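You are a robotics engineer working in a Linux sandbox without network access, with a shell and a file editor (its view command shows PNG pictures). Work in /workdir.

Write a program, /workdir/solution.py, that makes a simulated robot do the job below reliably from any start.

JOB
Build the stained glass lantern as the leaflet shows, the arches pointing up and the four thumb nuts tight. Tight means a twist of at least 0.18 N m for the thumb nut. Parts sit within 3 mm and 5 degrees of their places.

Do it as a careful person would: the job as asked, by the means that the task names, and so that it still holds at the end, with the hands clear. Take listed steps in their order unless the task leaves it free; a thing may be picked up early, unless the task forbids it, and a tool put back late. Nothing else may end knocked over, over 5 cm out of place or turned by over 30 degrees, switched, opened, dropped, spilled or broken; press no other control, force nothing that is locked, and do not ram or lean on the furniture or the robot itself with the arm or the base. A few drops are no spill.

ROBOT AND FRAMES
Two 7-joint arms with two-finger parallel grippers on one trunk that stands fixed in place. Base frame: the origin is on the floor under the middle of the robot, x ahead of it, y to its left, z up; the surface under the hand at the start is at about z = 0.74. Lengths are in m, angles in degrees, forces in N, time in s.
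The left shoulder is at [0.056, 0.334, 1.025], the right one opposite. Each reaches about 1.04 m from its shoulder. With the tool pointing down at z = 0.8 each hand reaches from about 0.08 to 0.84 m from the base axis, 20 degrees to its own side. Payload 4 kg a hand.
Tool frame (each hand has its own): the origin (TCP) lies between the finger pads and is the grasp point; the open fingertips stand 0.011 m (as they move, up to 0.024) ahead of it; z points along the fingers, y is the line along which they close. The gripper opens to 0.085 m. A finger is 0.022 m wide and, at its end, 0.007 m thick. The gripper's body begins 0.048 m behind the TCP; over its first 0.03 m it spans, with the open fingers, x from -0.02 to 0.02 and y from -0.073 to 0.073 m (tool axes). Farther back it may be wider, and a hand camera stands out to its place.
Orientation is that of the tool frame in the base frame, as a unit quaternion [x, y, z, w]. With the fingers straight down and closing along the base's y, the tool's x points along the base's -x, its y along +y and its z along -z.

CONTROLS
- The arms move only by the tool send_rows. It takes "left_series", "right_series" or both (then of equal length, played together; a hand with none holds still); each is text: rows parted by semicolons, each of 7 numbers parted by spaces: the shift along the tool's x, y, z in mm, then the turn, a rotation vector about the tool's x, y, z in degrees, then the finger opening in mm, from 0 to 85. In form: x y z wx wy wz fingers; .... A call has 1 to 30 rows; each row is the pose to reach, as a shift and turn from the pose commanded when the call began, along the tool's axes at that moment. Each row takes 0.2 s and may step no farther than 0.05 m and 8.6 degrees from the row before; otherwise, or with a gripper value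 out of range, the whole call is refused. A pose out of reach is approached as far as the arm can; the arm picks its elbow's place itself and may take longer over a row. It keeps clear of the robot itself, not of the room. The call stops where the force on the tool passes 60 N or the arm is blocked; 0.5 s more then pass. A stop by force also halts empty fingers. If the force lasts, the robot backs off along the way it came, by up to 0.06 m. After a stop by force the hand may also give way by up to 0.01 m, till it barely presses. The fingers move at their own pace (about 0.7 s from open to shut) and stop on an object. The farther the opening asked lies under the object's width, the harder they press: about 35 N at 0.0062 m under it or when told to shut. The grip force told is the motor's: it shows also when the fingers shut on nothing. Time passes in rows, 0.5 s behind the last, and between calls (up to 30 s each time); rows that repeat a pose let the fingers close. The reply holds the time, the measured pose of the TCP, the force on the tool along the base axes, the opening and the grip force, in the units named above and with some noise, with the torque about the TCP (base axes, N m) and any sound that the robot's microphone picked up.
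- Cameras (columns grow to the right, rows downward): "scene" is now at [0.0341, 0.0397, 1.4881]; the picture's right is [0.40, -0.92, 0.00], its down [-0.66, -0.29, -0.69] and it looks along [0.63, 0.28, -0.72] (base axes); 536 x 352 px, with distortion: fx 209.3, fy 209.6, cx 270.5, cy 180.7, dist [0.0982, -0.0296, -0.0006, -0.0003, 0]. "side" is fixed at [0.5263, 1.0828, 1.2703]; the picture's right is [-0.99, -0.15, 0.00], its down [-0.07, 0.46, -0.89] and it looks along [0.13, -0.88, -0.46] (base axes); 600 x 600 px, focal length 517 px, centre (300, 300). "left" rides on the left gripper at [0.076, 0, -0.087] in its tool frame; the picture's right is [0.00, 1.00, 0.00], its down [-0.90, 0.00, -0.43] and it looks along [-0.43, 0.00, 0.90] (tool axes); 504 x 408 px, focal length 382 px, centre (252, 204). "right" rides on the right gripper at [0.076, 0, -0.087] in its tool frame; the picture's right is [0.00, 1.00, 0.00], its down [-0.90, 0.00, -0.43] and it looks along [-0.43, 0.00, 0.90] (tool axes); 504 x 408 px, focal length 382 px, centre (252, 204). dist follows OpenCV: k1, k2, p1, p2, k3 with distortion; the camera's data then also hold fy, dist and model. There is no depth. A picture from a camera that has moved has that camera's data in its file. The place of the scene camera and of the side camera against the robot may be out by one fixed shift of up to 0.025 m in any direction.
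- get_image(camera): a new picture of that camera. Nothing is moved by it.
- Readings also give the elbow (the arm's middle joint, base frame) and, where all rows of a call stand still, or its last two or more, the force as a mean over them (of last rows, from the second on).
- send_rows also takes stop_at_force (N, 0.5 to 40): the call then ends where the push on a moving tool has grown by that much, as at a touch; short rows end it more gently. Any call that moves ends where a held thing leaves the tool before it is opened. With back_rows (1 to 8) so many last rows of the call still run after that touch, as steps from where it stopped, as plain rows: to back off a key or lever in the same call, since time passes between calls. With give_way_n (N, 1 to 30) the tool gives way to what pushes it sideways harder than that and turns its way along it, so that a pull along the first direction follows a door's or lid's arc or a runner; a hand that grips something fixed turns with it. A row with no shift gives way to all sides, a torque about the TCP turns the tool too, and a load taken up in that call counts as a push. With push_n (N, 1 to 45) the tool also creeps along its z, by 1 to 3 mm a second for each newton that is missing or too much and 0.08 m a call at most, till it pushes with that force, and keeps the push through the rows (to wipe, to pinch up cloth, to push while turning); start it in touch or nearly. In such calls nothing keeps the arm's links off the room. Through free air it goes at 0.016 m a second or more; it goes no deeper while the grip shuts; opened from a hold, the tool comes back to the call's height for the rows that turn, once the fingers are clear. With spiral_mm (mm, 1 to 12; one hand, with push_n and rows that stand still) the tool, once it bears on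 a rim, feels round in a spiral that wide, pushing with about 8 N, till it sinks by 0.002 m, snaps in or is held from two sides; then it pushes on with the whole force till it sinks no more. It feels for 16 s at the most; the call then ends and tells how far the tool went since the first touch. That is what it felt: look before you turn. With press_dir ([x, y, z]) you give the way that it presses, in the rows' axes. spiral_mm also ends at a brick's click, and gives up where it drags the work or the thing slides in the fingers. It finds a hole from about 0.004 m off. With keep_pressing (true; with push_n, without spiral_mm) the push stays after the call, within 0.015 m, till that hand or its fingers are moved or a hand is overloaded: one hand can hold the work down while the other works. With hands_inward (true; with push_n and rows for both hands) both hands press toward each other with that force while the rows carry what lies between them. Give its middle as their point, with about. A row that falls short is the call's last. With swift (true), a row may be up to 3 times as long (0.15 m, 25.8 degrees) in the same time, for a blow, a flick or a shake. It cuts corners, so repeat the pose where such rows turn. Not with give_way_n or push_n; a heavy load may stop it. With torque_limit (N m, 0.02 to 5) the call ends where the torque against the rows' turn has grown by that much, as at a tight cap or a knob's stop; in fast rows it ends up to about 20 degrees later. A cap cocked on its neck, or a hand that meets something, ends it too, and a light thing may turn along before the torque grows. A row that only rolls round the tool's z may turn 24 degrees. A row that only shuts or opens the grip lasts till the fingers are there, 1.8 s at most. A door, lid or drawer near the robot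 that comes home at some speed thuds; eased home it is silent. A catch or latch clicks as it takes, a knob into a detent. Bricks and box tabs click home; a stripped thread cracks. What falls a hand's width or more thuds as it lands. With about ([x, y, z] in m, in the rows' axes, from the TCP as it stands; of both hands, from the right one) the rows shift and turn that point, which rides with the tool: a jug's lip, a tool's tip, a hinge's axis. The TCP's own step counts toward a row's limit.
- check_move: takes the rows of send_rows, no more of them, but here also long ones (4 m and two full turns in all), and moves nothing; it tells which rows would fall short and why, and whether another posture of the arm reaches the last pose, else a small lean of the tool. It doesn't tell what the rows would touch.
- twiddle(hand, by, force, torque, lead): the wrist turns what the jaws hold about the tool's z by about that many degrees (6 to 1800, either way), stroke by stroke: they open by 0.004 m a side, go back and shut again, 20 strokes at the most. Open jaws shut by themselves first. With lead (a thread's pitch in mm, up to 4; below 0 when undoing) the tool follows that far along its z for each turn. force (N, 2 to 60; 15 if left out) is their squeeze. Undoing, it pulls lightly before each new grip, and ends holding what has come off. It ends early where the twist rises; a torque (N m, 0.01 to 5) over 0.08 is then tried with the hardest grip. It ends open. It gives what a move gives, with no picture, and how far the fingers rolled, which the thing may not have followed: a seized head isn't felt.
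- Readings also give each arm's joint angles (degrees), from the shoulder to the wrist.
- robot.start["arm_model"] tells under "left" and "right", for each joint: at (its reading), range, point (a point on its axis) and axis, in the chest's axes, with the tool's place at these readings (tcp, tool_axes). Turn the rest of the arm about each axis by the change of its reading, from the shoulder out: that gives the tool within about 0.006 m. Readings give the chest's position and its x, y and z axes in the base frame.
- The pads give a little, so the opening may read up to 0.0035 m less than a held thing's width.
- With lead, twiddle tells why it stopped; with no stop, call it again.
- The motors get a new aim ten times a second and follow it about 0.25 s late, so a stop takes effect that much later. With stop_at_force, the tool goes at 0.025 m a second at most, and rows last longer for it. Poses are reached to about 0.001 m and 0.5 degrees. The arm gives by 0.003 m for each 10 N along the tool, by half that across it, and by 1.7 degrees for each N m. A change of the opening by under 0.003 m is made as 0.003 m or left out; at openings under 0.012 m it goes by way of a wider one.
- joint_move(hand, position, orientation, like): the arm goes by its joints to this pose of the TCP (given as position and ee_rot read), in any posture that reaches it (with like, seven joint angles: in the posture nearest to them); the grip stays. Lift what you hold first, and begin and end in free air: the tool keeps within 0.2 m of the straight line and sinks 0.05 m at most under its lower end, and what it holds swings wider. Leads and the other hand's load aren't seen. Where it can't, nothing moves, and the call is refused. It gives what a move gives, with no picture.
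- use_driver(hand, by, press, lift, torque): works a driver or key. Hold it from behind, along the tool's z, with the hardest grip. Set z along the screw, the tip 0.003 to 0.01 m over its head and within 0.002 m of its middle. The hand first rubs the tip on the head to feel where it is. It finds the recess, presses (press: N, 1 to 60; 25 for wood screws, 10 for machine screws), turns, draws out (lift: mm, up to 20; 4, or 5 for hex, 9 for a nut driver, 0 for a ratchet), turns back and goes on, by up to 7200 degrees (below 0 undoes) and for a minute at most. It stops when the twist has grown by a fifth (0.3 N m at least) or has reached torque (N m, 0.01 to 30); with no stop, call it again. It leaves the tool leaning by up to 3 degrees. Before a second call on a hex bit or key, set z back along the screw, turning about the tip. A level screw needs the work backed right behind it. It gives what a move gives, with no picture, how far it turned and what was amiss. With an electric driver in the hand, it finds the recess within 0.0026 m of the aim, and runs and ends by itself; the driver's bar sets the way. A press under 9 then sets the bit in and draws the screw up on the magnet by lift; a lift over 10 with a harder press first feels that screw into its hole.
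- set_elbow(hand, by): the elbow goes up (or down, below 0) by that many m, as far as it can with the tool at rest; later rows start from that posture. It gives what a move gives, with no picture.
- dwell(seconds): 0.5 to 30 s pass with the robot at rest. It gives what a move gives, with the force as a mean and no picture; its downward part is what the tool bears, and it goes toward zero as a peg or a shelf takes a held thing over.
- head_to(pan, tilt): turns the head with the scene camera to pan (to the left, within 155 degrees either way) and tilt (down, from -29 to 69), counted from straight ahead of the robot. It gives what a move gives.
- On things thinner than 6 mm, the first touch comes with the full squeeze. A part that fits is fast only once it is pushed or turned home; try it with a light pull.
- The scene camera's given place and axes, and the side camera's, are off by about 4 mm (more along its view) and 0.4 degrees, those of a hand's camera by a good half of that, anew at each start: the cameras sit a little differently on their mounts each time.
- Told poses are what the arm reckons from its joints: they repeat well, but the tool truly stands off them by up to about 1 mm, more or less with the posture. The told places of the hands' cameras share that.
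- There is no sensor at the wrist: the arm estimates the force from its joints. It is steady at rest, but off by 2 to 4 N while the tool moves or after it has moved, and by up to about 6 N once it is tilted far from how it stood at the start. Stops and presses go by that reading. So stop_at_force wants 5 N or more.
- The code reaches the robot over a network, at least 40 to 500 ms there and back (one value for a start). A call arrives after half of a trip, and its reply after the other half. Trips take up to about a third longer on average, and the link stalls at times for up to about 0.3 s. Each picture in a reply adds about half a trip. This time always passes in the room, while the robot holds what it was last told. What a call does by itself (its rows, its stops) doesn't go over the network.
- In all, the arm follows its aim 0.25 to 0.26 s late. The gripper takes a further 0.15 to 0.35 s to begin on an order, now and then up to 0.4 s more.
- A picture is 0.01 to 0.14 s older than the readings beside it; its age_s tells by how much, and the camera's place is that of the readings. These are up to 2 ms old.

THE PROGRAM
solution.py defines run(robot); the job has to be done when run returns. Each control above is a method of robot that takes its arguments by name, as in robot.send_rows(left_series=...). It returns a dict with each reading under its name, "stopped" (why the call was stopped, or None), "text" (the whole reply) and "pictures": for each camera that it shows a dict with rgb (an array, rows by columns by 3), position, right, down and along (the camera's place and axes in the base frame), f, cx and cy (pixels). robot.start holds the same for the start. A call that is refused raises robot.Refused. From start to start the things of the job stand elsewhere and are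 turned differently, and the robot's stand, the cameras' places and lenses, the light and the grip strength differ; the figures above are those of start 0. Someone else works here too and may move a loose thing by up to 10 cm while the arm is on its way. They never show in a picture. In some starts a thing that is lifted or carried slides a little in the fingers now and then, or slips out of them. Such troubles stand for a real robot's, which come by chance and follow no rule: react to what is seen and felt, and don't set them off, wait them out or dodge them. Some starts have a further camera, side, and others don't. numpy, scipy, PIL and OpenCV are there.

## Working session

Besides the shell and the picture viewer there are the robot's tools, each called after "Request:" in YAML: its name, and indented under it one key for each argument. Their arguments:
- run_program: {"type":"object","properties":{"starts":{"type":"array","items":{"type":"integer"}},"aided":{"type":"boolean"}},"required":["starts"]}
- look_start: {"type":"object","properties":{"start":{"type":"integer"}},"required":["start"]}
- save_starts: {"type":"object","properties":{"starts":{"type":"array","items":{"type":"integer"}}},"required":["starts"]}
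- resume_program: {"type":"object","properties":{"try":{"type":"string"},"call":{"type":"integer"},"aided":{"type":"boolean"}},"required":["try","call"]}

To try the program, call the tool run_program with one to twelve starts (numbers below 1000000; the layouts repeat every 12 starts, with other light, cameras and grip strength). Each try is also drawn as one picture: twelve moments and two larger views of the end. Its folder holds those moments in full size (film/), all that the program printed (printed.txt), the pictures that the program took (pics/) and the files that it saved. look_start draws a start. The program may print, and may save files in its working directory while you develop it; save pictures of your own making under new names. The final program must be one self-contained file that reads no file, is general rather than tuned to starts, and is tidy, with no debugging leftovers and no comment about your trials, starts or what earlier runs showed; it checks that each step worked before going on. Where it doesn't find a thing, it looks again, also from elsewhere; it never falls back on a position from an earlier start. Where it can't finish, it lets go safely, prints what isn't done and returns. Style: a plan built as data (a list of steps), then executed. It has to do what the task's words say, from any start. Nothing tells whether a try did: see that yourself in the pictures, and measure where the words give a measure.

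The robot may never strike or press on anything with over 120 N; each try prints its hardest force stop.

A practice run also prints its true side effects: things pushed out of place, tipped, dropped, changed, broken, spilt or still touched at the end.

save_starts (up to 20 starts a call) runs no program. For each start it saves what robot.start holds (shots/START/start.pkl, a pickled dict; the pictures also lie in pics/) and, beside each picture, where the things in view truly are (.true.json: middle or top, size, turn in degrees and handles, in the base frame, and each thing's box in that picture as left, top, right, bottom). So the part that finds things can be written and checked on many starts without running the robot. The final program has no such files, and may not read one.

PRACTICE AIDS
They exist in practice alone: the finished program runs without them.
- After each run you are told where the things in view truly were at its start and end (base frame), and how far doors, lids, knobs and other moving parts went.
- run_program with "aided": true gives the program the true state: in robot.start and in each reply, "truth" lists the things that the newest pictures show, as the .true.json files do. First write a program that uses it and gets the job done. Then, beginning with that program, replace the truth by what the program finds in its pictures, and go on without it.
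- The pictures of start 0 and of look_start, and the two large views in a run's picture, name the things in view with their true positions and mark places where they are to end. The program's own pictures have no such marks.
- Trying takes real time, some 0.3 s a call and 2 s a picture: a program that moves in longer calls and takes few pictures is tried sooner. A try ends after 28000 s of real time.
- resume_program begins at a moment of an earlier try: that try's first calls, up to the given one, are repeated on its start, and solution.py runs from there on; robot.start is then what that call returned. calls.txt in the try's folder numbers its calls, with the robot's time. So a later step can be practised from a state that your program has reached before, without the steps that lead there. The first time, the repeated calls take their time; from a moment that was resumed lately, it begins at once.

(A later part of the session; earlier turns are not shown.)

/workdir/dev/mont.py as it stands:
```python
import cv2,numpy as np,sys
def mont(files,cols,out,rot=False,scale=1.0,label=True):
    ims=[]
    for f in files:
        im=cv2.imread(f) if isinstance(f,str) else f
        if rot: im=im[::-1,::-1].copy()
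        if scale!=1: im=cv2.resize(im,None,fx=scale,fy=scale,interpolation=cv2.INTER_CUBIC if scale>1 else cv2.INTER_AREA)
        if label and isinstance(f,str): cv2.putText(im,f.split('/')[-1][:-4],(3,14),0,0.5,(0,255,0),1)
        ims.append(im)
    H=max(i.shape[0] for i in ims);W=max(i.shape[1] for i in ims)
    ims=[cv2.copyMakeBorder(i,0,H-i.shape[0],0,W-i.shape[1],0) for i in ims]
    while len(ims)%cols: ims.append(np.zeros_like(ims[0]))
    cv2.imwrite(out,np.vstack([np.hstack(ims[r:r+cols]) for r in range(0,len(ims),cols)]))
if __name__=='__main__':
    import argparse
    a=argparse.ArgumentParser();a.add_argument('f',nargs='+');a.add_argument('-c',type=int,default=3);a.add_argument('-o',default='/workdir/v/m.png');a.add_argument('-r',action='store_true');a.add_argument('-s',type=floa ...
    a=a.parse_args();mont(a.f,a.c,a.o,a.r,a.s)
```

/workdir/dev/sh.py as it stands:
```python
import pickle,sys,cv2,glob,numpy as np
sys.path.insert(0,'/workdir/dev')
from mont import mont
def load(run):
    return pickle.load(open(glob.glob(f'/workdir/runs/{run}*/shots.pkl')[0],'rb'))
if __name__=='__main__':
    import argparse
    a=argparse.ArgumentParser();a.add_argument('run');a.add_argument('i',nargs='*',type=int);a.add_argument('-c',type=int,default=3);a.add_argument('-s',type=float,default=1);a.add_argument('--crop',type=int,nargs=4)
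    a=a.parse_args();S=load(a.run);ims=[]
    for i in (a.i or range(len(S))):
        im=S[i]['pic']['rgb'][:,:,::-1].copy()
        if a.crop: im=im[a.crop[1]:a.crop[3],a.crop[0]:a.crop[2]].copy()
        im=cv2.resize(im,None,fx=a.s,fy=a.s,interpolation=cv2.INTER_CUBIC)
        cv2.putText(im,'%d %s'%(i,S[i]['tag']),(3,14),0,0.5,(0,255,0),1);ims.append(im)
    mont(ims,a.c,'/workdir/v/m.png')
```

View /workdir/v/m.png

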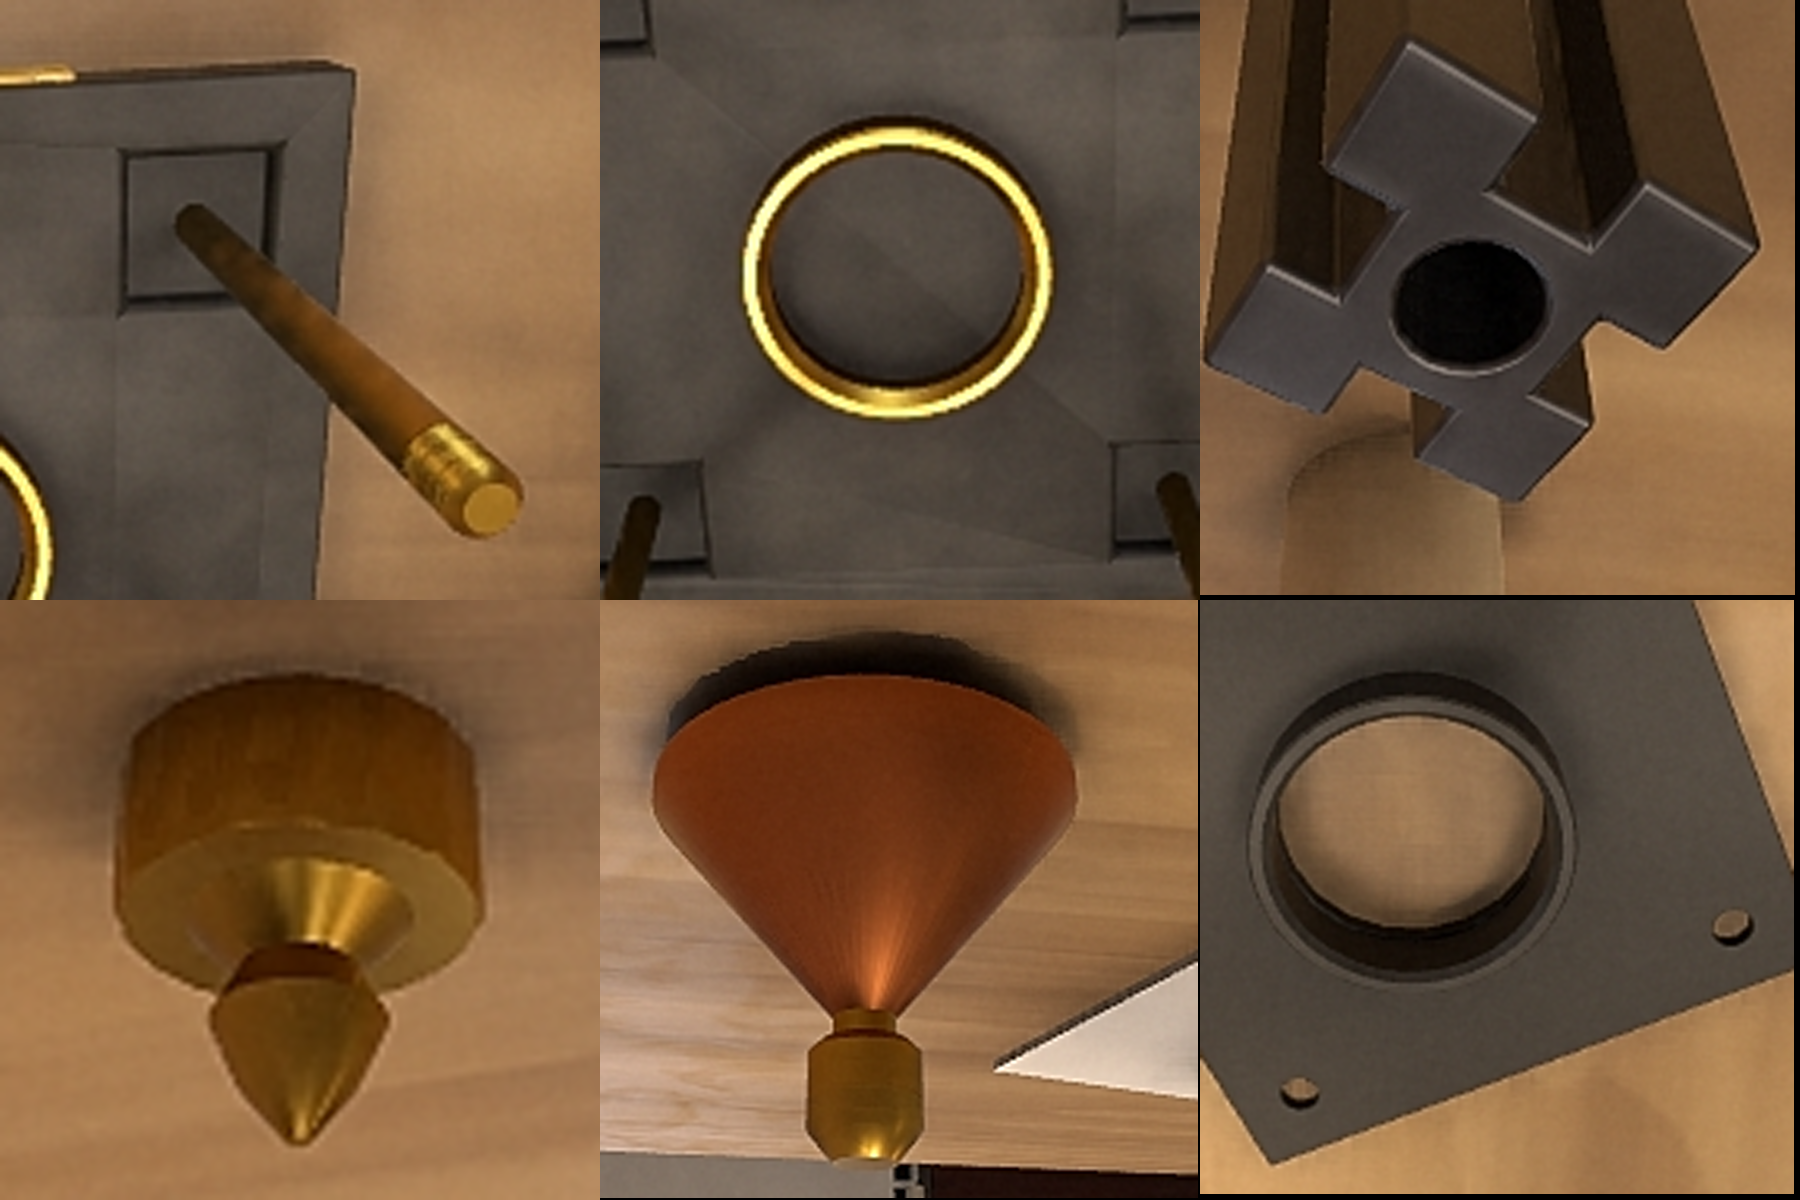

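```bash
cd /workdir; cat > dev/geo.py <<'E'
import numpy as np, cv2, sys
from scipy.spatial.transform import Rotation as Rot
from scipy.optimize import least_squares
sys.path.insert(0,'/workdir/dev')
from sh import load, mont
np.set_printoptions(precision=3,suppress=True,linewidth=170)
class View:
    def __init__(s,sh):
        p=sh['pic']; s.rgb=p['rgb']; s.img=cv2.GaussianBlur(p['rgb'].astype(np.float32),(0,0),0.5)
        s.A0=np.array([p['right'],p['down'],p['along']]); u,_,vt=np.linalg.svd(s.A0); s.A0=u@vt
        s.p0=np.array(p['position'])*1000; s.f=p['f']; s.c=np.array([p['cx'],p['cy']])-0.5; s.h=sh['h']
    def cam(s,c):
        return Rot.from_rotvec(np.radians(c[:3])).as_matrix()@s.A0, s.p0+s.A0.T@c[3:6], s.f*(1+(c[6]/100 if len(c)>6 else 0))
    def proj(s,P,c):
        A,p,f=s.cam(c); q=(P-p)@A.T
        return q[:,:2]/q[:,2:]*f+s.c
def seg(a,b,n):
    a=np.array(a,float);b=np.array(b,float);t=(np.arange(n)+.5)/n
    return np.hstack([a+(b-a)*t[:,None],np.tile((b-a)/np.linalg.norm(b-a),(n,1))])
def circ(x,y,z,r,n):
    t=np.arange(n)*2*np.pi/n; o=np.zeros(n)
    return np.c_[x+r*np.cos(t),y+r*np.sin(t),z+o,-np.sin(t),np.cos(t),o]
def poly(V,z,n):
    return np.vstack([seg([*V[i],z],[*V[(i+1)%len(V)],z],n) for i in range(len(V))])
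def sq(h,x=0,y=0,hy=None):
    hy=h if hy is None else hy
    return [(x-h,y-hy),(x+h,y-hy),(x+h,y+hy),(x-h,y+hy)]
def sil(x,y,z0,r0,z1,r1,eye,n):
    d=eye[:2]-[x,y]; D=np.hypot(*d); a=np.arctan2(d[1],d[0])
    re=r0+(r1-r0)*(eye[2]-z0)/(z1-z0); b=np.arccos(np.clip(re/D,-1,1))
    return np.vstack([seg([x+r0*np.cos(a+s*b),y+r0*np.sin(a+s*b),z0],[x+r1*np.cos(a+s*b),y+r1*np.sin(a+s*b),z1],n) for s in(1,-1)])
def box(x0,x1,y0,y1,z0,z1):
    return np.array([[-1,0,0,x0],[1,0,0,-x1],[0,-1,0,y0],[0,1,0,-y1],[0,0,-1,z0],[0,0,1,-z1]],float)
def frus(x,y,z0,r0,z1,r1,n=16):
    t=np.arange(n)*2*np.pi/n; k=(r1-r0)/(z1-z0); r=(r0-k*z0)*np.cos(np.pi/n)
    Pl=np.c_[np.cos(t),np.sin(t),-k+0*t,-(x*np.cos(t)+y*np.sin(t)+r)]/np.hypot(1,k)
    return np.vstack([Pl,[0,0,-1,z0],[0,0,1,-z1]])
def hidden(P,eye,solids,eps=0.25):
    out=np.zeros(len(P),bool)
    for S in solids:
        a=P@S[:,:3].T+S[:,3]+eps; b=S[:,:3]@eye+S[:,3]+eps
        with np.errstate(all='ignore'): t=a/(a-b)
        lo=np.where((a>0),np.where(b>0,2,t),0).max(1); hi=np.where((b>0)&(a<=0),t,1).min(1)
        out|=lo<hi
    return out
def search(v,uv,n,w):
    s=np.arange(-w-1,w+1.01,0.5); t=np.c_[-n[:,1],n[:,0]]; pr=0
    for k in(-1,0,1):
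        g=(uv+k*t)[:,None]+n[:,None]*s[None,:,None]
        pr=pr+cv2.remap(v.img,g[...,0].astype(np.float32),g[...,1].astype(np.float32),cv2.INTER_CUBIC)/3
    g=np.linalg.norm(pr[:,2:]-pr[:,:-2],axis=2); s=s[1:-1]
    pk=np.zeros_like(g,bool); pk[:,1:-1]=(g[:,1:-1]>=g[:,2:])&(g[:,1:-1]>=g[:,:-2])
    sc=np.where(pk,np.minimum(g,60)*np.exp(-0.5*(s/(0.7*w))**2),0); i=np.clip(sc.argmax(1),1,len(s)-2); r=np.arange(len(i))
    a,b,c=g[r,i-1],g[r,i],g[r,i+1]
    return s[i]+0.25*(a-c)/np.minimum(a-2*b+c,-1e-6), np.where(sc.max(1)>0,b,0)
FING=np.array([[0,408],[0,335],[50,295],[85,252],[128,252],[138,300],[95,408]])
def fingermask():
    m=np.zeros((408,504),np.uint8); cv2.fillPoly(m,[FING],1); m|=m[:,::-1]; m=cv2.dilate(m,np.ones((13,13)))
    m[:3]=m[-3:]=1;m[:,:3]=m[:,-3:]=1
    return m
FM=fingermask()
def fit(views,shape,par,free,cal,calfree,ws=(8,5,3,2,2),perview=False,draw=None,scale=2,calw=None):
    par=dict(par); cal=np.array(cal,float); pv=np.zeros((len(views),3))
    def place(par,v,cal,d):
        R=Rot.from_euler('z',par['yaw'],degrees=True).as_matrix(); o=np.array([par['x'],par['y'],par['z']])+d
        eye=(v.cam(cal)[1]-o)@R; E,S=shape(par,eye)
        return E[:,:3]@R.T+o,E[:,3:6]@R.T,E,S,eye
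    for w in ws:
        obs=[]
        for v,d in zip(views,pv):
            P,T,E,S,eye=place(par,v,cal,d); uv=v.proj(P,cal); t=v.proj(P+T*.1,cal)-uv; t/=np.linalg.norm(t,axis=1)[:,None]+1e-9; n=np.c_[-t[:,1],t[:,0]]
            ok=~hidden(E[:,:3],eye,S)&(FM[np.clip(uv[:,1],0,407).astype(int),np.clip(uv[:,0],0,503).astype(int)]==0)
            vis=ok.copy()
            o,g=search(v,uv,n,w); ok&=g>6
            obs.append((ok,uv+n*o[:,None],n,np.sqrt(np.minimum(g,40)/40),vis))
        def un(x):
            p=dict(par); p.update(zip(free,x)); c=cal.copy(); c[calfree]=x[len(free):len(free)+len(calfree)]
            return p,c,(x[len(free)+len(calfree):].reshape(-1,3) if perview else pv)
        def res(x):
            p,c,d=un(x); r=[]
            for v,(ok,q,n,wt,_),dd in zip(views,obs,d):
                r.append((((v.proj(place(p,v,c,dd)[0],c)-q)*n).sum(1)*wt)[ok])
            r.append(c*np.array([1/.25]*3+[1/2.5]*3+[1/.5])[:len(c)]*0.3)
            if perview: r.append(d.ravel()*0.6)
            return np.concatenate(r)
        x0=np.r_[[par[k] for k in free],cal[calfree],pv.ravel() if perview else []]
        o=least_squares(res,x0,loss='soft_l1' if w>3 else 'cauchy',f_scale=0.15*w,max_nfev=8,diff_step=None)
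        par,cal,pv=un(o.x)
    print({k:round(float(par[k]),2) for k in free},'cal',cal,'med',np.median(abs(o.fun)).round(3),len(o.fun))
    if perview: print(pv.T)
    if draw is not None:
        ims=[]
        for i in draw:
            v=views[i]; im=cv2.resize(v.rgb[:,:,::-1],None,fx=scale,fy=scale,interpolation=cv2.INTER_CUBIC); uv=(v.proj(place(par,v,cal,pv[i])[0],cal)+.5)*scale-.5
            uv=uv[obs[i][4]]
            for u in uv: cv2.circle(im,(int(round(u[0])),int(round(u[1]))),1,(0,255,0),-1)
            lo=np.maximum(uv.min(0)-20,0).astype(int); hi=(uv.max(0)+20).astype(int)
            ims.append(im[lo[1]:hi[1],lo[0]:hi[0]])
        mont(ims,min(3,len(ims)),'/workdir/v/m.png')
    return par,cal
def base(p,eye):
    h,t,s=p['h'],p['t'],p['s']
    E=[poly(sq(h),t,24),poly(sq(h),0,24)]+[seg([x,y,0],[x,y,t],3) for x,y in sq(h)]
    S=[box(-h,h,-h,h,0,t)]
    for x,y in sq(s):
        E+=[sil(x,y,t+5,p['r'],p['H']-4,p['r'],eye,24),poly(sq(p['pk'],x,y),t,5),circ(x,y,p['H'],p['rt'],10)]
        S.append(frus(x,y,t,p['r'],p['H']-2,p['r']))
    E+=[circ(0,0,t+p['rh'],p['ro'],50),circ(0,0,t+p['rh'],p['ri'],50)]
    return np.vstack(E),S
E
cat > dev/g1.py <<'E'
from geo import *
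S=load('005'); V=[View(s) for s in S]
par=dict(x=548,y=75,z=740,yaw=93,h=67,t=14,s=46,r=3,H=135,pk=11.5,rt=2,rh=8,ro=24,ri=21)
par,cal=fit(V[:9],base,par,['x','y','yaw','s'],np.zeros(7),[0,1,2,3,4,5],ws=(10,6))
par,cal=fit(V[:9],base,par,[k for k in par if k!='z'],cal,[0,1,2,3,4,5],ws=(5,3,2,2))
par,cal=fit(V[:9],base,par,[k for k in par if k!='z'],cal,[0,1,2,3,4,5],ws=(2,2),perview=True,draw=[7,1],scale=2)
E
cd dev; time python3 g1.py
```

```text
{'x': 547.29, 'y': 76.4, 'yaw': 92.92, 's': 45.92} cal [-0.265 -0.295  0.053 -2.437  0.994 -2.268  0.   ] med 0.466 4781
{'x': 547.34, 'y': 76.45, 'yaw': 93.07, 'h': 67.09, 't': 13.69, 's': 46.07, 'r': 2.85, 'H': 131.58, 'pk': 11.43, 'rt': 2.0, 'rh': 8.8, 'ro': 23.62, 'ri': 21.63} cal [ 0.034 -0.335  0.218 -2.642 -1.252 -0.805  0.   ] med 0.201 4799
{'x': 547.33, 'y': 76.43, 'yaw': 92.79, 'h': 66.97, 't': 13.64, 's': 45.94, 'r': 2.87, 'H': 131.45, 'pk': 11.41, 'rt': 1.99, 'rh': 8.84, 'ro': 23.56, 'ri': 21.58} cal [-0.049 -0.219 -0.03  -2.118 -0.847 -0.125  0.   ] med 0.139 4825
[[ 0.125 -0.013  0.086  0.11  -0.072 -0.026  0.151 -0.438 -0.089]
 [-0.015 -0.016  0.067 -0.166  0.116  0.158  0.09  -0.13  -0.111]
 [ 0.241  0.116  0.188 -0.093 -0.081 -0.199 -0.192  0.002  0.046]]
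real	0m11.733s
user	0m16.574s
sys	0m0.148s
```

View /workdir/v/m.png

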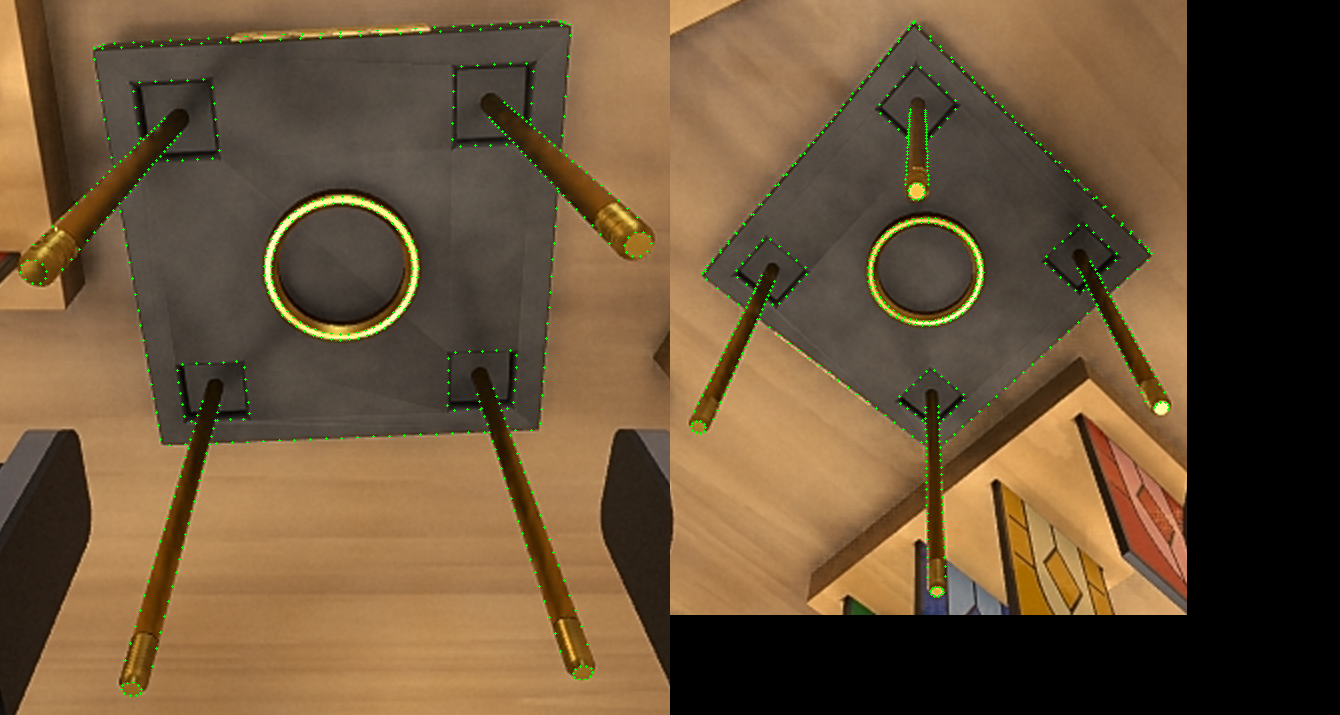

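```bash
cd /workdir/dev; cat >> geo.py <<'E'
def crown(p,eye):
    h,t,s=p['h'],p['t'],p['s']
    E=[poly(sq(h),t,24),poly(sq(h),0,24)]
    S=[box(-h,h,-h,h,0,t),frus(0,0,t,p['ro'],p['H']-.3,p['ro'],32)]
    for x,y in sq(s): E+=[circ(x,y,t,p['r'],12)]
    E+=[circ(0,0,p['H'],p['ro'],50),circ(0,0,p['H'],p['ri'],50)]
    return np.vstack(E),S
def prof(h,g,d):
    V=[]
    for k in range(4):
        c,s=np.cos(k*np.pi/2),np.sin(k*np.pi/2)
        V+=[(c*x-s*y,s*x+c*y) for x,y in[(h,-h),(h,-g),(d,-g),(d,g),(h,g)]]
    return V
def posts(p,eye):
    E=[];S=[]
    for x,y in sq(p['s']):
        V=[(x+a,y+b) for a,b in prof(p['h'],p['g'],p['d'])]
        E+=[poly(V,p['H'],2),circ(x,y,p['H'],p['r'],16)]+[seg([a,b,25],[a,b,p['H']],10) for a,b in sq(p['h'],x,y)]
        S.append(box(x-p['h'],x+p['h'],y-p['h'],y+p['h'],0,p['H']-.2))
    E+=[poly(sq(p['w']),p['t'],20),poly(sq(p['w']),0,20)]; S.append(box(-p['w'],p['w'],-p['w'],p['w'],0,p['t']))
    return np.vstack(E),S
def panes(p,eye):
    E=[];S=[]
    for k in(-1.5,-.5,.5,1.5):
        y=k*p['s']
        E+=[poly(sq(p['w'],0,y,p['h']),p['H'],16)[np.r_[0:16,22,26,32:48,54,58]]]+[seg([a,b,25],[a,b,p['H']],10) for a,b in sq(p['w'],0,y,p['h'])]
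        S.append(box(-p['w'],p['w'],y-p['h'],y+p['h'],0,p['H']))
    E+=[poly(sq(p['rw'],0,0,p['rl']),p['t'],20),poly(sq(p['rw'],0,0,p['rl']),0,20)]; S.append(box(-p['rw'],p['rw'],-p['rl'],p['rl'],0,p['t']))
    return np.vstack(E),S
def lathe(pr,eye,n=24):
    E=[];S=[]
    for (z0,r0),(z1,r1) in zip(pr,pr[1:]):
        if z1>z0+1e-3: E.append(sil(0,0,z0,r0,z1,r1,eye,6)); S.append(frus(0,0,z0,r0,z1,r1,32))
    for z,r in pr:
        if r>1: E.append(circ(0,0,z,r,n))
    return np.vstack(E),S
E
cat > g2.py <<'E'
from geo import *
S=load('005'); V=[View(s) for s in S]
cal=np.array([-0.049,-0.219,-0.03,-2.118,-0.847,-0.125,0])
par=dict(x=546,y=413,z=740,yaw=-156,h=60,t=4,s=46,r=4,H=18,ro=27,ri=24)
par,_=fit(V[9:13],crown,par,['x','y','yaw'],cal,[],ws=(8,5))
par,_=fit(V[9:13],crown,par,[k for k in par if k!='H'],cal,[],ws=(3,2,2),perview=True,draw=[1],scale=2); a=cv2.imread('../v/m.png')
par=dict(x=627,y=215,z=740,yaw=-90,h=2,w=39.5,s=52,H=110,t=20,rw=52,rl=95)
par,_=fit(V[13:16],panes,par,['x','y','yaw','rw','rl','t'],cal,[],ws=(12,8,5))
par,_=fit(V[13:16],panes,par,[k for k in par if k!='z'],cal,[],ws=(3,2,2),perview=True,draw=[1],scale=2); b=cv2.imread('../v/m.png')
par=dict(x=534.5,y=-109,z=740,yaw=-111,h=10,g=3,d=5.5,r=3.8,s=33,H=116,t=20,w=52)
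par,cr=fit(V[16:20],posts,par,['x','y','yaw','w','t'],np.zeros(7),[0,1,2,3,4,5],ws=(12,8,5,3))
par,cr=fit(V[16:20],posts,par,[k for k in par if k not in('z','H')],cr,[0,1,2,3,4,5],ws=(3,2,2),perview=True,draw=[0],scale=2); c=cv2.imread('../v/m.png')
def nut(p,eye): return lathe([(0,p['r']),(p['h'],p['r']),(p['h'],p['r1']),(p['h2'],p['r2']),(p['h3'],p['r3']),(p['H'],0.7)],eye)
par=dict(x=580,y=-292,z=740,yaw=0,r=13,h=12,r1=8,h2=17,r2=3.5,h3=20,r3=5.5,H=29)
par,_=fit(V[20:22],nut,par,['x','y'],cr,[],ws=(5,3))
par,_=fit(V[20:22],nut,par,[k for k in par if k not in('z','yaw')],cr,[],ws=(3,2,2),perview=True,draw=[1],scale=5); d=cv2.imread('../v/m.png')
def candle(p,eye): return lathe([(0,p['r']),(p['h'],p['r'])],eye,40)
par=dict(x=705,y=-71,z=740,yaw=0,r=19,h=42)
par,_=fit([V[22],V[15]],candle,par,['x','y','r','h'],cr,[],ws=(8,5,3,2),perview=True,draw=[0],scale=4); e=cv2.imread('../v/m.png')
def roof(p,eye): return lathe([(p['h0'],p['r']),(p['h0']+2,p['r']),(p['h1'],4.5),(p['h2'],4.5),(p['h2']+2,p['rk']),(p['H']-5,p['rk']),(p['H'],4)],eye,40)
par=dict(x=821,y=11,z=740,yaw=0,r=36,h0=8,h1=48,h2=51,rk=8,H=71)
par,_=fit(V[22:24],roof,par,['x','y','h0','h1','h2','rk'],cr,[],ws=(8,5,3,2),perview=True,draw=[1],scale=3); f=cv2.imread('../v/m.png')
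mont([a,b,c,d,e,f],3,'../v/m.png')
E
time python3 g2.py
```

```text
{'x': 546.95, 'y': 413.71, 'yaw': -155.49} cal [-0.049 -0.219 -0.03  -2.118 -0.847 -0.125  0.   ] med 1.306 1079
{'x': 542.23, 'y': 419.49, 'z': 725.09, 'yaw': -155.47, 'h': 63.28, 't': 1.12, 's': 48.45, 'r': 3.64, 'ro': 26.9, 'ri': 26.77} cal [-0.049 -0.219 -0.03  -2.118 -0.847 -0.125  0.   ] med 0.156 1163
[[ 4.105  3.925 -1.143  2.342]
 [ 2.051  0.039 -5.294 -5.079]
 [-1.778  2.568  2.337 -0.173]]
{'x': 627.19, 'y': 215.78, 'yaw': -89.97, 'rw': 51.32, 'rl': 94.75, 't': 19.05} cal [-0.049 -0.219 -0.03  -2.118 -0.847 -0.125  0.   ] med 0.97 883
{'x': 626.76, 'y': 216.14, 'yaw': -89.98, 'h': 1.85, 'w': 38.69, 's': 51.48, 'H': 107.78, 't': 20.06, 'rw': 51.4, 'rl': 93.88} cal [-0.049 -0.219 -0.03  -2.118 -0.847 -0.125  0.   ] med 0.166 933
[[ 1.458 -0.036 -0.125]
 [-0.042  0.571 -0.263]
 [ 0.516 -0.25  -0.142]]
{'x': 534.57, 'y': -109.09, 'yaw': -111.39, 'w': 54.78, 't': 19.6} cal [-0.145  0.264 -0.119 -0.145 -0.611  1.733  0.   ] med 0.37 1654
{'x': 534.48, 'y': -109.57, 'yaw': -111.16, 'h': 11.8, 'g': 3.45, 'd': 6.9, 'r': 4.52, 's': 39.59, 't': -0.01, 'w': 65.9} cal [ -0.002   0.165   0.075   0.149  -1.252 -31.803   0.   ] med 0.178 1788
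[[  0.186   0.593  -0.094  -3.565]
 [  1.292   0.271  -0.105 -10.997]
 [  0.048  -0.292  -0.072   0.576]]
{'x': 578.66, 'y': -292.11} cal [ -0.002   0.165   0.075   0.149  -1.252 -31.803   0.   ] med 0.617 156
{'x': 579.12, 'y': -292.24, 'r': 14.16, 'h': 11.28, 'r1': 7.95, 'h2': 16.19, 'r2': 2.77, 'h3': 21.74, 'r3': 6.11, 'H': 32.12} cal [ -0.002   0.165   0.075   0.149  -1.252 -31.803   0.   ] med 0.306 169
[[ 0.146 -0.146]
 [ 0.385 -0.386]
 [-0.133 -0.019]]Traceback (most recent call last):
  File "/workdir/dev/g2.py", line 19, in <module>
    par,_=fit([V[22],V[15]],candle,par,['x','y','r','h'],cr,[],ws=(8,5,3,2),perview=True,draw=[0],scale=4); e=cv2.imread('../v/m.png')
          ~~~^^^^^^^^^^^^^^^^^^^^^^^^^^^^^^^^^^^^^^^^^^^^^^^^^^^^^^^^^^^^^^^^^^^^^^^^^^^^^^^^^^^^^^^^^^^^^
  File "/workdir/dev/geo.py", line 87, in fit
    o=least_squares(res,x0,loss='soft_l1' if w>3 else 'cauchy',f_scale=0.15*w,max_nfev=8,diff_step=None)
    return func(*args, **kwargs)
    result = trf(vector_fun.fun, vector_fun.jac, x0, f0, J0, lb, ub, ftol, xtol,
                 gtol, max_nfev, x_scale, loss_function, tr_solver,
                 tr_options.copy(), verbose, callback=callback_wrapped)
    return trf_no_bounds(
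        fun, jac, x0, f0, J0, ftol, xtol, gtol, max_nfev, x_scale,
        loss_function, tr_solver, tr_options, verbose, callback=callback)
    f_new = fun(x_new)
    self._update_fun()
    ~~~~~~~~~~~~~~~~^^
    self.f = self.fun_wrapped(xp_copy(self.x))
             ~~~~~~~~~~~~~~~~^^^^^^^^^^^^^^^^^
    return np.atleast_1d(self.fun(x))
                         ~~~~~~~~^^^
    return self.f(x, *self.args, **self.kwargs)
           ~~~~~~^^^^^^^^^^^^^^^^^^^^^^^^^^^^^^
  File "/workdir/dev/geo.py", line 82, in res
    r.append((((v.proj(place(p,v,c,dd)[0],c)-q)*n).sum(1)*wt)[ok])
                       ~~~~~^^^^^^^^^^
  File "/workdir/dev/geo.py", line 66, in place
    eye=(v.cam(cal)[1]-o)@R; E,S=shape(par,eye)
                                 ~~~~~^^^^^^^^^
  File "/workdir/dev/g2.py", line 17, in candle
    def candle(p,eye): return lathe([(0,p['r']),(p['h'],p['r'])],eye,40)
                              ~~~~~^^^^^^^^^^^^^^^^^^^^^^^^^^^^^^^^^^^^^
  File "/workdir/dev/geo.py", line 145, in lathe
    return np.vstack(E),S
           ~~~~~~~~~^^^
    return _nx.concatenate(arrs, 0, dtype=dtype, casting=casting)
           ~~~~~~~~~~~~~~~^^^^^^^^^^^^^^^^^^^^^^^^^^^^^^^^^^^^^^^
ValueError: need at least one array to concatenate

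real	0m7.253s
user	0m11.704s
sys	0m0.124s
```

View /workdir/v/m.png

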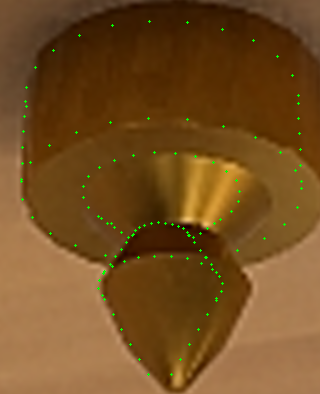

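```bash
cd /workdir/dev; python3 - <<'E'
s=open('geo.py').read()
s=s.replace("""                r.append((((v.proj(place(p,v,c,dd)[0],c)-q)*n).sum(1)*wt)[ok])""","""                e=(((v.proj(place(p,v,c,dd)[0],c)-q)*n).sum(1))[ok]; k=0.2*w; r.append(np.sign(e)*k*np.sqrt(np.log1p((e/k)**2))*wt[ok])""")
s=s.replace("loss='soft_l1' if w>3 else 'cauchy',f_scale=0.15*w,max_nfev=8,diff_step=None","max_nfev=12")
s=s.replace("*0.3)","*1.0)").replace("d.ravel()*0.6","d.ravel()*2")
open('geo.py','w').write(s)
E
cat > g2.py <<'E'
from geo import *
S=load('005'); V=[View(s) for s in S]
par=dict(x=547.3,y=76.4,z=740,yaw=93,h=67,t=14,s=46,r=3,H=132,pk=11.5,rt=2,rh=8.5,ro=23.6,ri=21.6)
par,cal=fit(V[:9],base,par,['x','y','yaw'],np.zeros(7),[0,1,2,3,4,5],ws=(10,6,3))
par,cal=fit(V[:9],base,par,[k for k in par if k not in('z','h')],cal,[0,1,2,3,4,5,6],ws=(2,2),perview=True)
par=dict(x=546,y=413,z=740,yaw=-156,h=60,t=4,s=46,r=4,H=18,ro=27,ri=24)
par,_=fit(V[9:13],crown,par,['x','y','yaw'],cal,[],ws=(8,5),draw=[0,1,2,3],scale=2)
for v in V[8:14]: print(v.p0,v.A0[2],v.f)
for s in S[8:14]: print(s['r']['left_position'],s['r']['left_ee_rot'],s['pic']['age_s'])
E
time python3 g2.py
```

```text
{'x': 547.32, 'y': 76.43, 'yaw': 92.99} cal [-0.024 -0.309  0.141 -2.525 -0.867 -0.762  0.   ] med 0.233 4792
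{'x': 547.31, 'y': 76.42, 'yaw': 92.72, 't': 13.95, 's': 45.98, 'r': 2.87, 'H': 131.77, 'pk': 11.41, 'rt': 2.0, 'rh': 8.77, 'ro': 23.58, 'ri': 21.6} cal [-0.038 -0.187 -0.094 -1.971 -0.804 -0.474 -0.053] med 0.138 4825
[[ 0.146 -0.01   0.102  0.143 -0.053  0.01   0.162 -0.387 -0.114]
 [-0.012 -0.022  0.079 -0.182  0.124  0.201  0.099 -0.156 -0.131]
 [ 0.183  0.097  0.137 -0.066 -0.082 -0.143 -0.18   0.018  0.035]]
{'x': 546.99, 'y': 413.55, 'yaw': -155.53} cal [-0.038 -0.187 -0.094 -1.971 -0.804 -0.474 -0.053] med 0.919 1079
[548.2  -9.7 981.2] [ 0.003  0.432 -0.902] 382.3
[ 546.1  277.5 1039.1] [-0.002  0.429 -0.903] 382.3
[545.  320.5 949.5] [ 0.005  0.432 -0.902] 382.3
[640.7 413.9 948.6] [-0.434  0.001 -0.901] 382.3
[590.7 413.9 996.5] [-0.18   0.004 -0.984] 382.3
[ 718.8  216.1 1054.4] [-0.429 -0.    -0.903] 382.3
[0.5485, 0.0647, 0.8938] [0.708, -0.706, 0.001, -0.001] 0.05
[0.5459, 0.3517, 0.9514] [0.708, -0.706, 0.0, 0.001] 0.019
[0.5459, 0.3949, 0.8621] [-0.705, 0.709, -0.001, 0.001] 0.022
[0.5646, 0.4129, 0.8615] [1.0, 0.001, -0.003, 0.0] 0.037
[0.5404, 0.4129, 0.8925] [0.991, 0.0, 0.131, -0.002] 0.05
[0.6433, 0.2152, 0.9668] [1.0, -0.001, 0.0, 0.001] 0.03
real	0m11.756s
user	0m16.246s
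sys	0m0.108s
```

View /workdir/v/m.png

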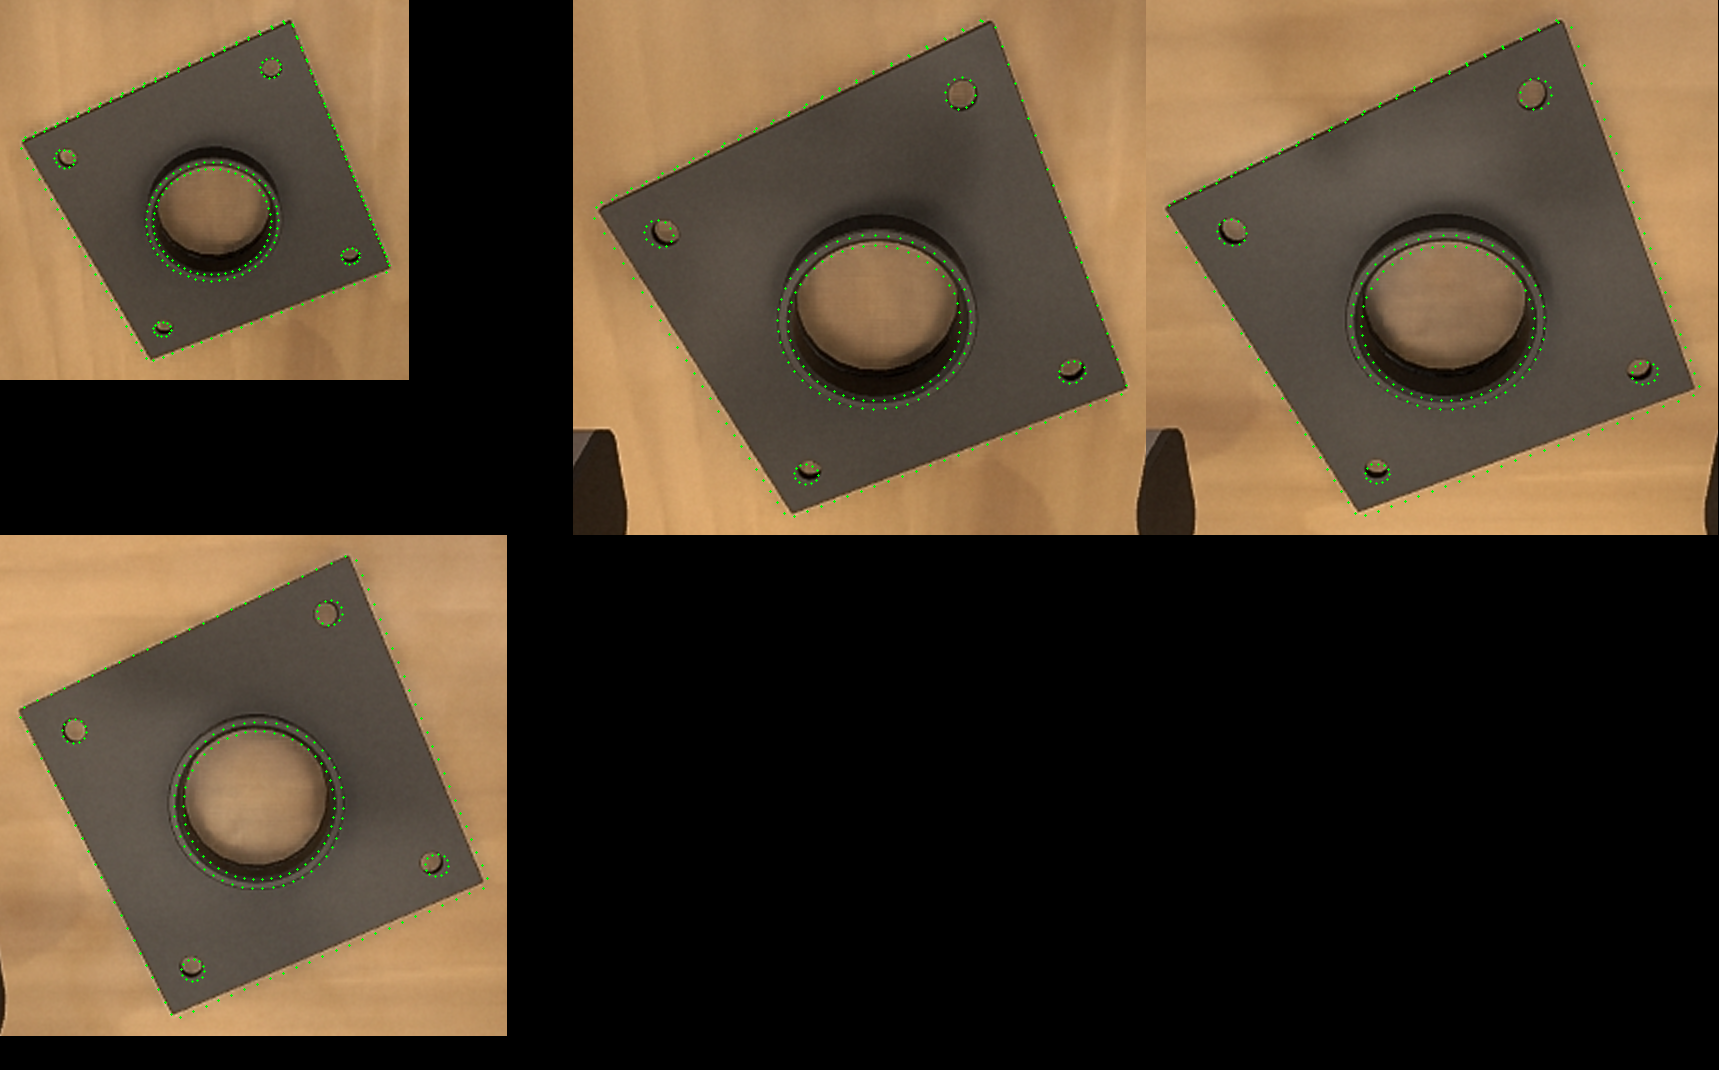

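```bash
cd /workdir/dev; cat > g2.py <<'E'
from geo import *
S=load('005'); V=[View(s) for s in S]
cal=np.array([-0.038,-0.187,-0.094,-1.971,-0.804,-0.474,0])
par=dict(x=547,y=413.5,z=740,yaw=-155.5,h=60,t=3,s=46,r=3.7,H=18,ro=27.5,ri=25.5)
par,_=fit(V[9:13],crown,par,['x','y','z','yaw'],cal,[],ws=(8,5,3),perview=True)
par,_=fit(V[9:13],crown,par,[k for k in par if k!='h'],cal,[],ws=(2,2),perview=True,draw=[1],scale=2); a=cv2.imread('../v/m.png')
par=dict(x=627,y=215.8,z=740,yaw=-90,h=2,w=39.5,s=52,H=110,t=20,rw=52,rl=95)
par,_=fit(V[13:16],panes,par,['x','y','z','yaw','rw','rl','t'],cal,[],ws=(8,5),perview=True)
par,_=fit(V[13:16],panes,par,[k for k in par if k not in('H','s')],cal,[],ws=(3,2,2),perview=True,draw=[1],scale=2); b=cv2.imread('../v/m.png')
par=dict(x=534.5,y=-109,z=740,yaw=-111,h=10,g=3,d=5.7,r=3.8,s=33,H=116,t=20,w=55)
par,cr=fit(V[16:20],posts,par,['x','y','yaw','w','t'],np.zeros(7),[0,1,2,3,4,5],ws=(8,5,3))
par,cr=fit(V[16:20],posts,par,[k for k in par if k not in('z','H','s')],cr,[0,1,2,3,4,5],ws=(3,2,2),perview=True,draw=[0],scale=2); c=cv2.imread('../v/m.png')
def nut(p,eye): return lathe([(0,p['r']),(p['h'],p['r']),(p['h'],p['r1']),(p['h2'],p['r2']),(p['h3'],p['r3']),(p['H'],0.7)],eye)
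par=dict(x=580,y=-292,z=740,yaw=0,r=13,h=12,r1=8,h2=17,r2=3.5,h3=20,r3=5.5,H=29)
par,_=fit(V[20:22],nut,par,['x','y'],cr,[],ws=(5,3),perview=True)
par,_=fit(V[20:22],nut,par,[k for k in par if k not in('z','yaw')],cr,[],ws=(3,2,2),perview=True,draw=[1],scale=5); d=cv2.imread('../v/m.png')
def candle(p,eye): return lathe([(0,p['r']),(p['h'],p['r'])],eye,40)
par=dict(x=705,y=-71,z=740,yaw=0,r=19,h=42)
par,_=fit([V[22]],candle,par,['x','y','h'],cr,[],ws=(8,5,3,2),draw=[0],scale=4); e=cv2.imread('../v/m.png')
def roof(p,eye): return lathe([(p['h0'],p['r']),(p['h0']+2,p['r']),(p['h1'],4.5),(p['h2'],4.5),(p['h2']+2,p['rk']),(p['H']-5,p['rk']),(p['H'],4)],eye,40)
par=dict(x=821,y=11,z=740,yaw=0,r=36,h0=8,h1=48,h2=51,rk=8,H=71)
par,_=fit(V[22:24],roof,par,['x','y','h0','h1','h2','rk'],cr,[],ws=(8,5,3,2),perview=True,draw=[1],scale=3); f=cv2.imread('../v/m.png')
mont([a,b,c,d,e,f],3,'../v/m.png')
E
time python3 g2.py 2>&1 | tail -50
```

```text
{'x': 546.48, 'y': 414.36, 'z': 737.64, 'yaw': -155.53} cal [-0.038 -0.187 -0.094 -1.971 -0.804 -0.474  0.   ] med 0.241 1115
[[-0.08  -0.3   -0.192  0.572]
 [-0.106  0.04  -0.092  0.157]
 [ 0.206  0.001 -0.227  0.02 ]]
{'x': 546.5, 'y': 414.25, 'z': 740.12, 'yaw': -155.53, 't': 0.5, 's': 46.11, 'r': 3.65, 'H': 15.05, 'ro': 27.75, 'ri': 25.85} cal [-0.038 -0.187 -0.094 -1.971 -0.804 -0.474  0.   ] med 0.114 1210
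[[-0.036 -0.306 -0.113  0.455]
 [-0.27   0.003  0.026  0.24 ]
 [ 0.347  0.041 -0.205 -0.183]]
{'x': 626.98, 'y': 215.05, 'z': 736.34, 'yaw': -90.05, 'rw': 52.05, 'rl': 95.18, 't': 21.03} cal [-0.038 -0.187 -0.094 -1.971 -0.804 -0.474  0.   ] med 0.309 930
[[-0.016  0.027 -0.011]
 [ 0.947  0.426 -1.374]
 [-0.271 -0.051  0.322]]
{'x': 627.09, 'y': 215.36, 'z': 736.58, 'yaw': -90.05, 'h': 1.88, 'w': 39.07, 't': 21.52, 'rw': 51.89, 'rl': 94.85} cal [-0.038 -0.187 -0.094 -1.971 -0.804 -0.474  0.   ] med 0.167 934
[[ 0.227 -0.057 -0.17 ]
 [ 0.673  0.433 -1.107]
 [-0.016 -0.227  0.242]]
{'x': 534.56, 'y': -109.1, 'yaw': -111.35, 'w': 54.79, 't': 19.68} cal [-0.095  0.244 -0.084 -0.207 -0.764  1.695  0.   ] med 0.331 1655
{'x': 534.56, 'y': -109.21, 'yaw': -111.16, 'h': 9.83, 'g': 2.87, 'd': 5.75, 'r': 3.77, 't': 19.38, 'w': 54.9} cal [ 0.004  0.153  0.07  -0.507 -1.1    1.734  0.   ] med 0.176 1664
[[-0.039 -0.02   0.135 -0.076]
 [ 0.166  0.254  0.075 -0.495]
 [ 0.139  0.048  0.129 -0.071]]
{'x': 580.41, 'y': -292.71} cal [ 0.004  0.153  0.07  -0.507 -1.1    1.734  0.   ] med 0.473 228
[[-0.273  0.273]
 [-0.12   0.12 ]
 [-0.089 -0.006]]
{'x': 580.33, 'y': -292.49, 'r': 12.59, 'h': 11.92, 'r1': 8.02, 'h2': 15.98, 'r2': 3.99, 'h3': 20.13, 'r3': 6.3, 'H': 29.86} cal [ 0.004  0.153  0.07  -0.507 -1.1    1.734  0.   ] med 0.159 223
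[[-0.289  0.289]
 [-0.017  0.017]
 [ 0.008  0.395]]
{'x': 704.61, 'y': -70.89, 'h': 49.28} cal [ 0.004  0.153  0.07  -0.507 -1.1    1.734  0.   ] med 0.211 73
{'x': 821.53, 'y': 10.81, 'h0': 7.66, 'h1': 47.84, 'h2': 51.91, 'rk': 8.99} cal [ 0.004  0.153  0.07  -0.507 -1.1    1.734  0.   ] med 0.232 435
[[ 0.056 -0.056]
 [ 0.109 -0.109]
 [ 0.726  0.615]]
real	0m14.079s
user	0m22.961s
sys	0m0.106s
```

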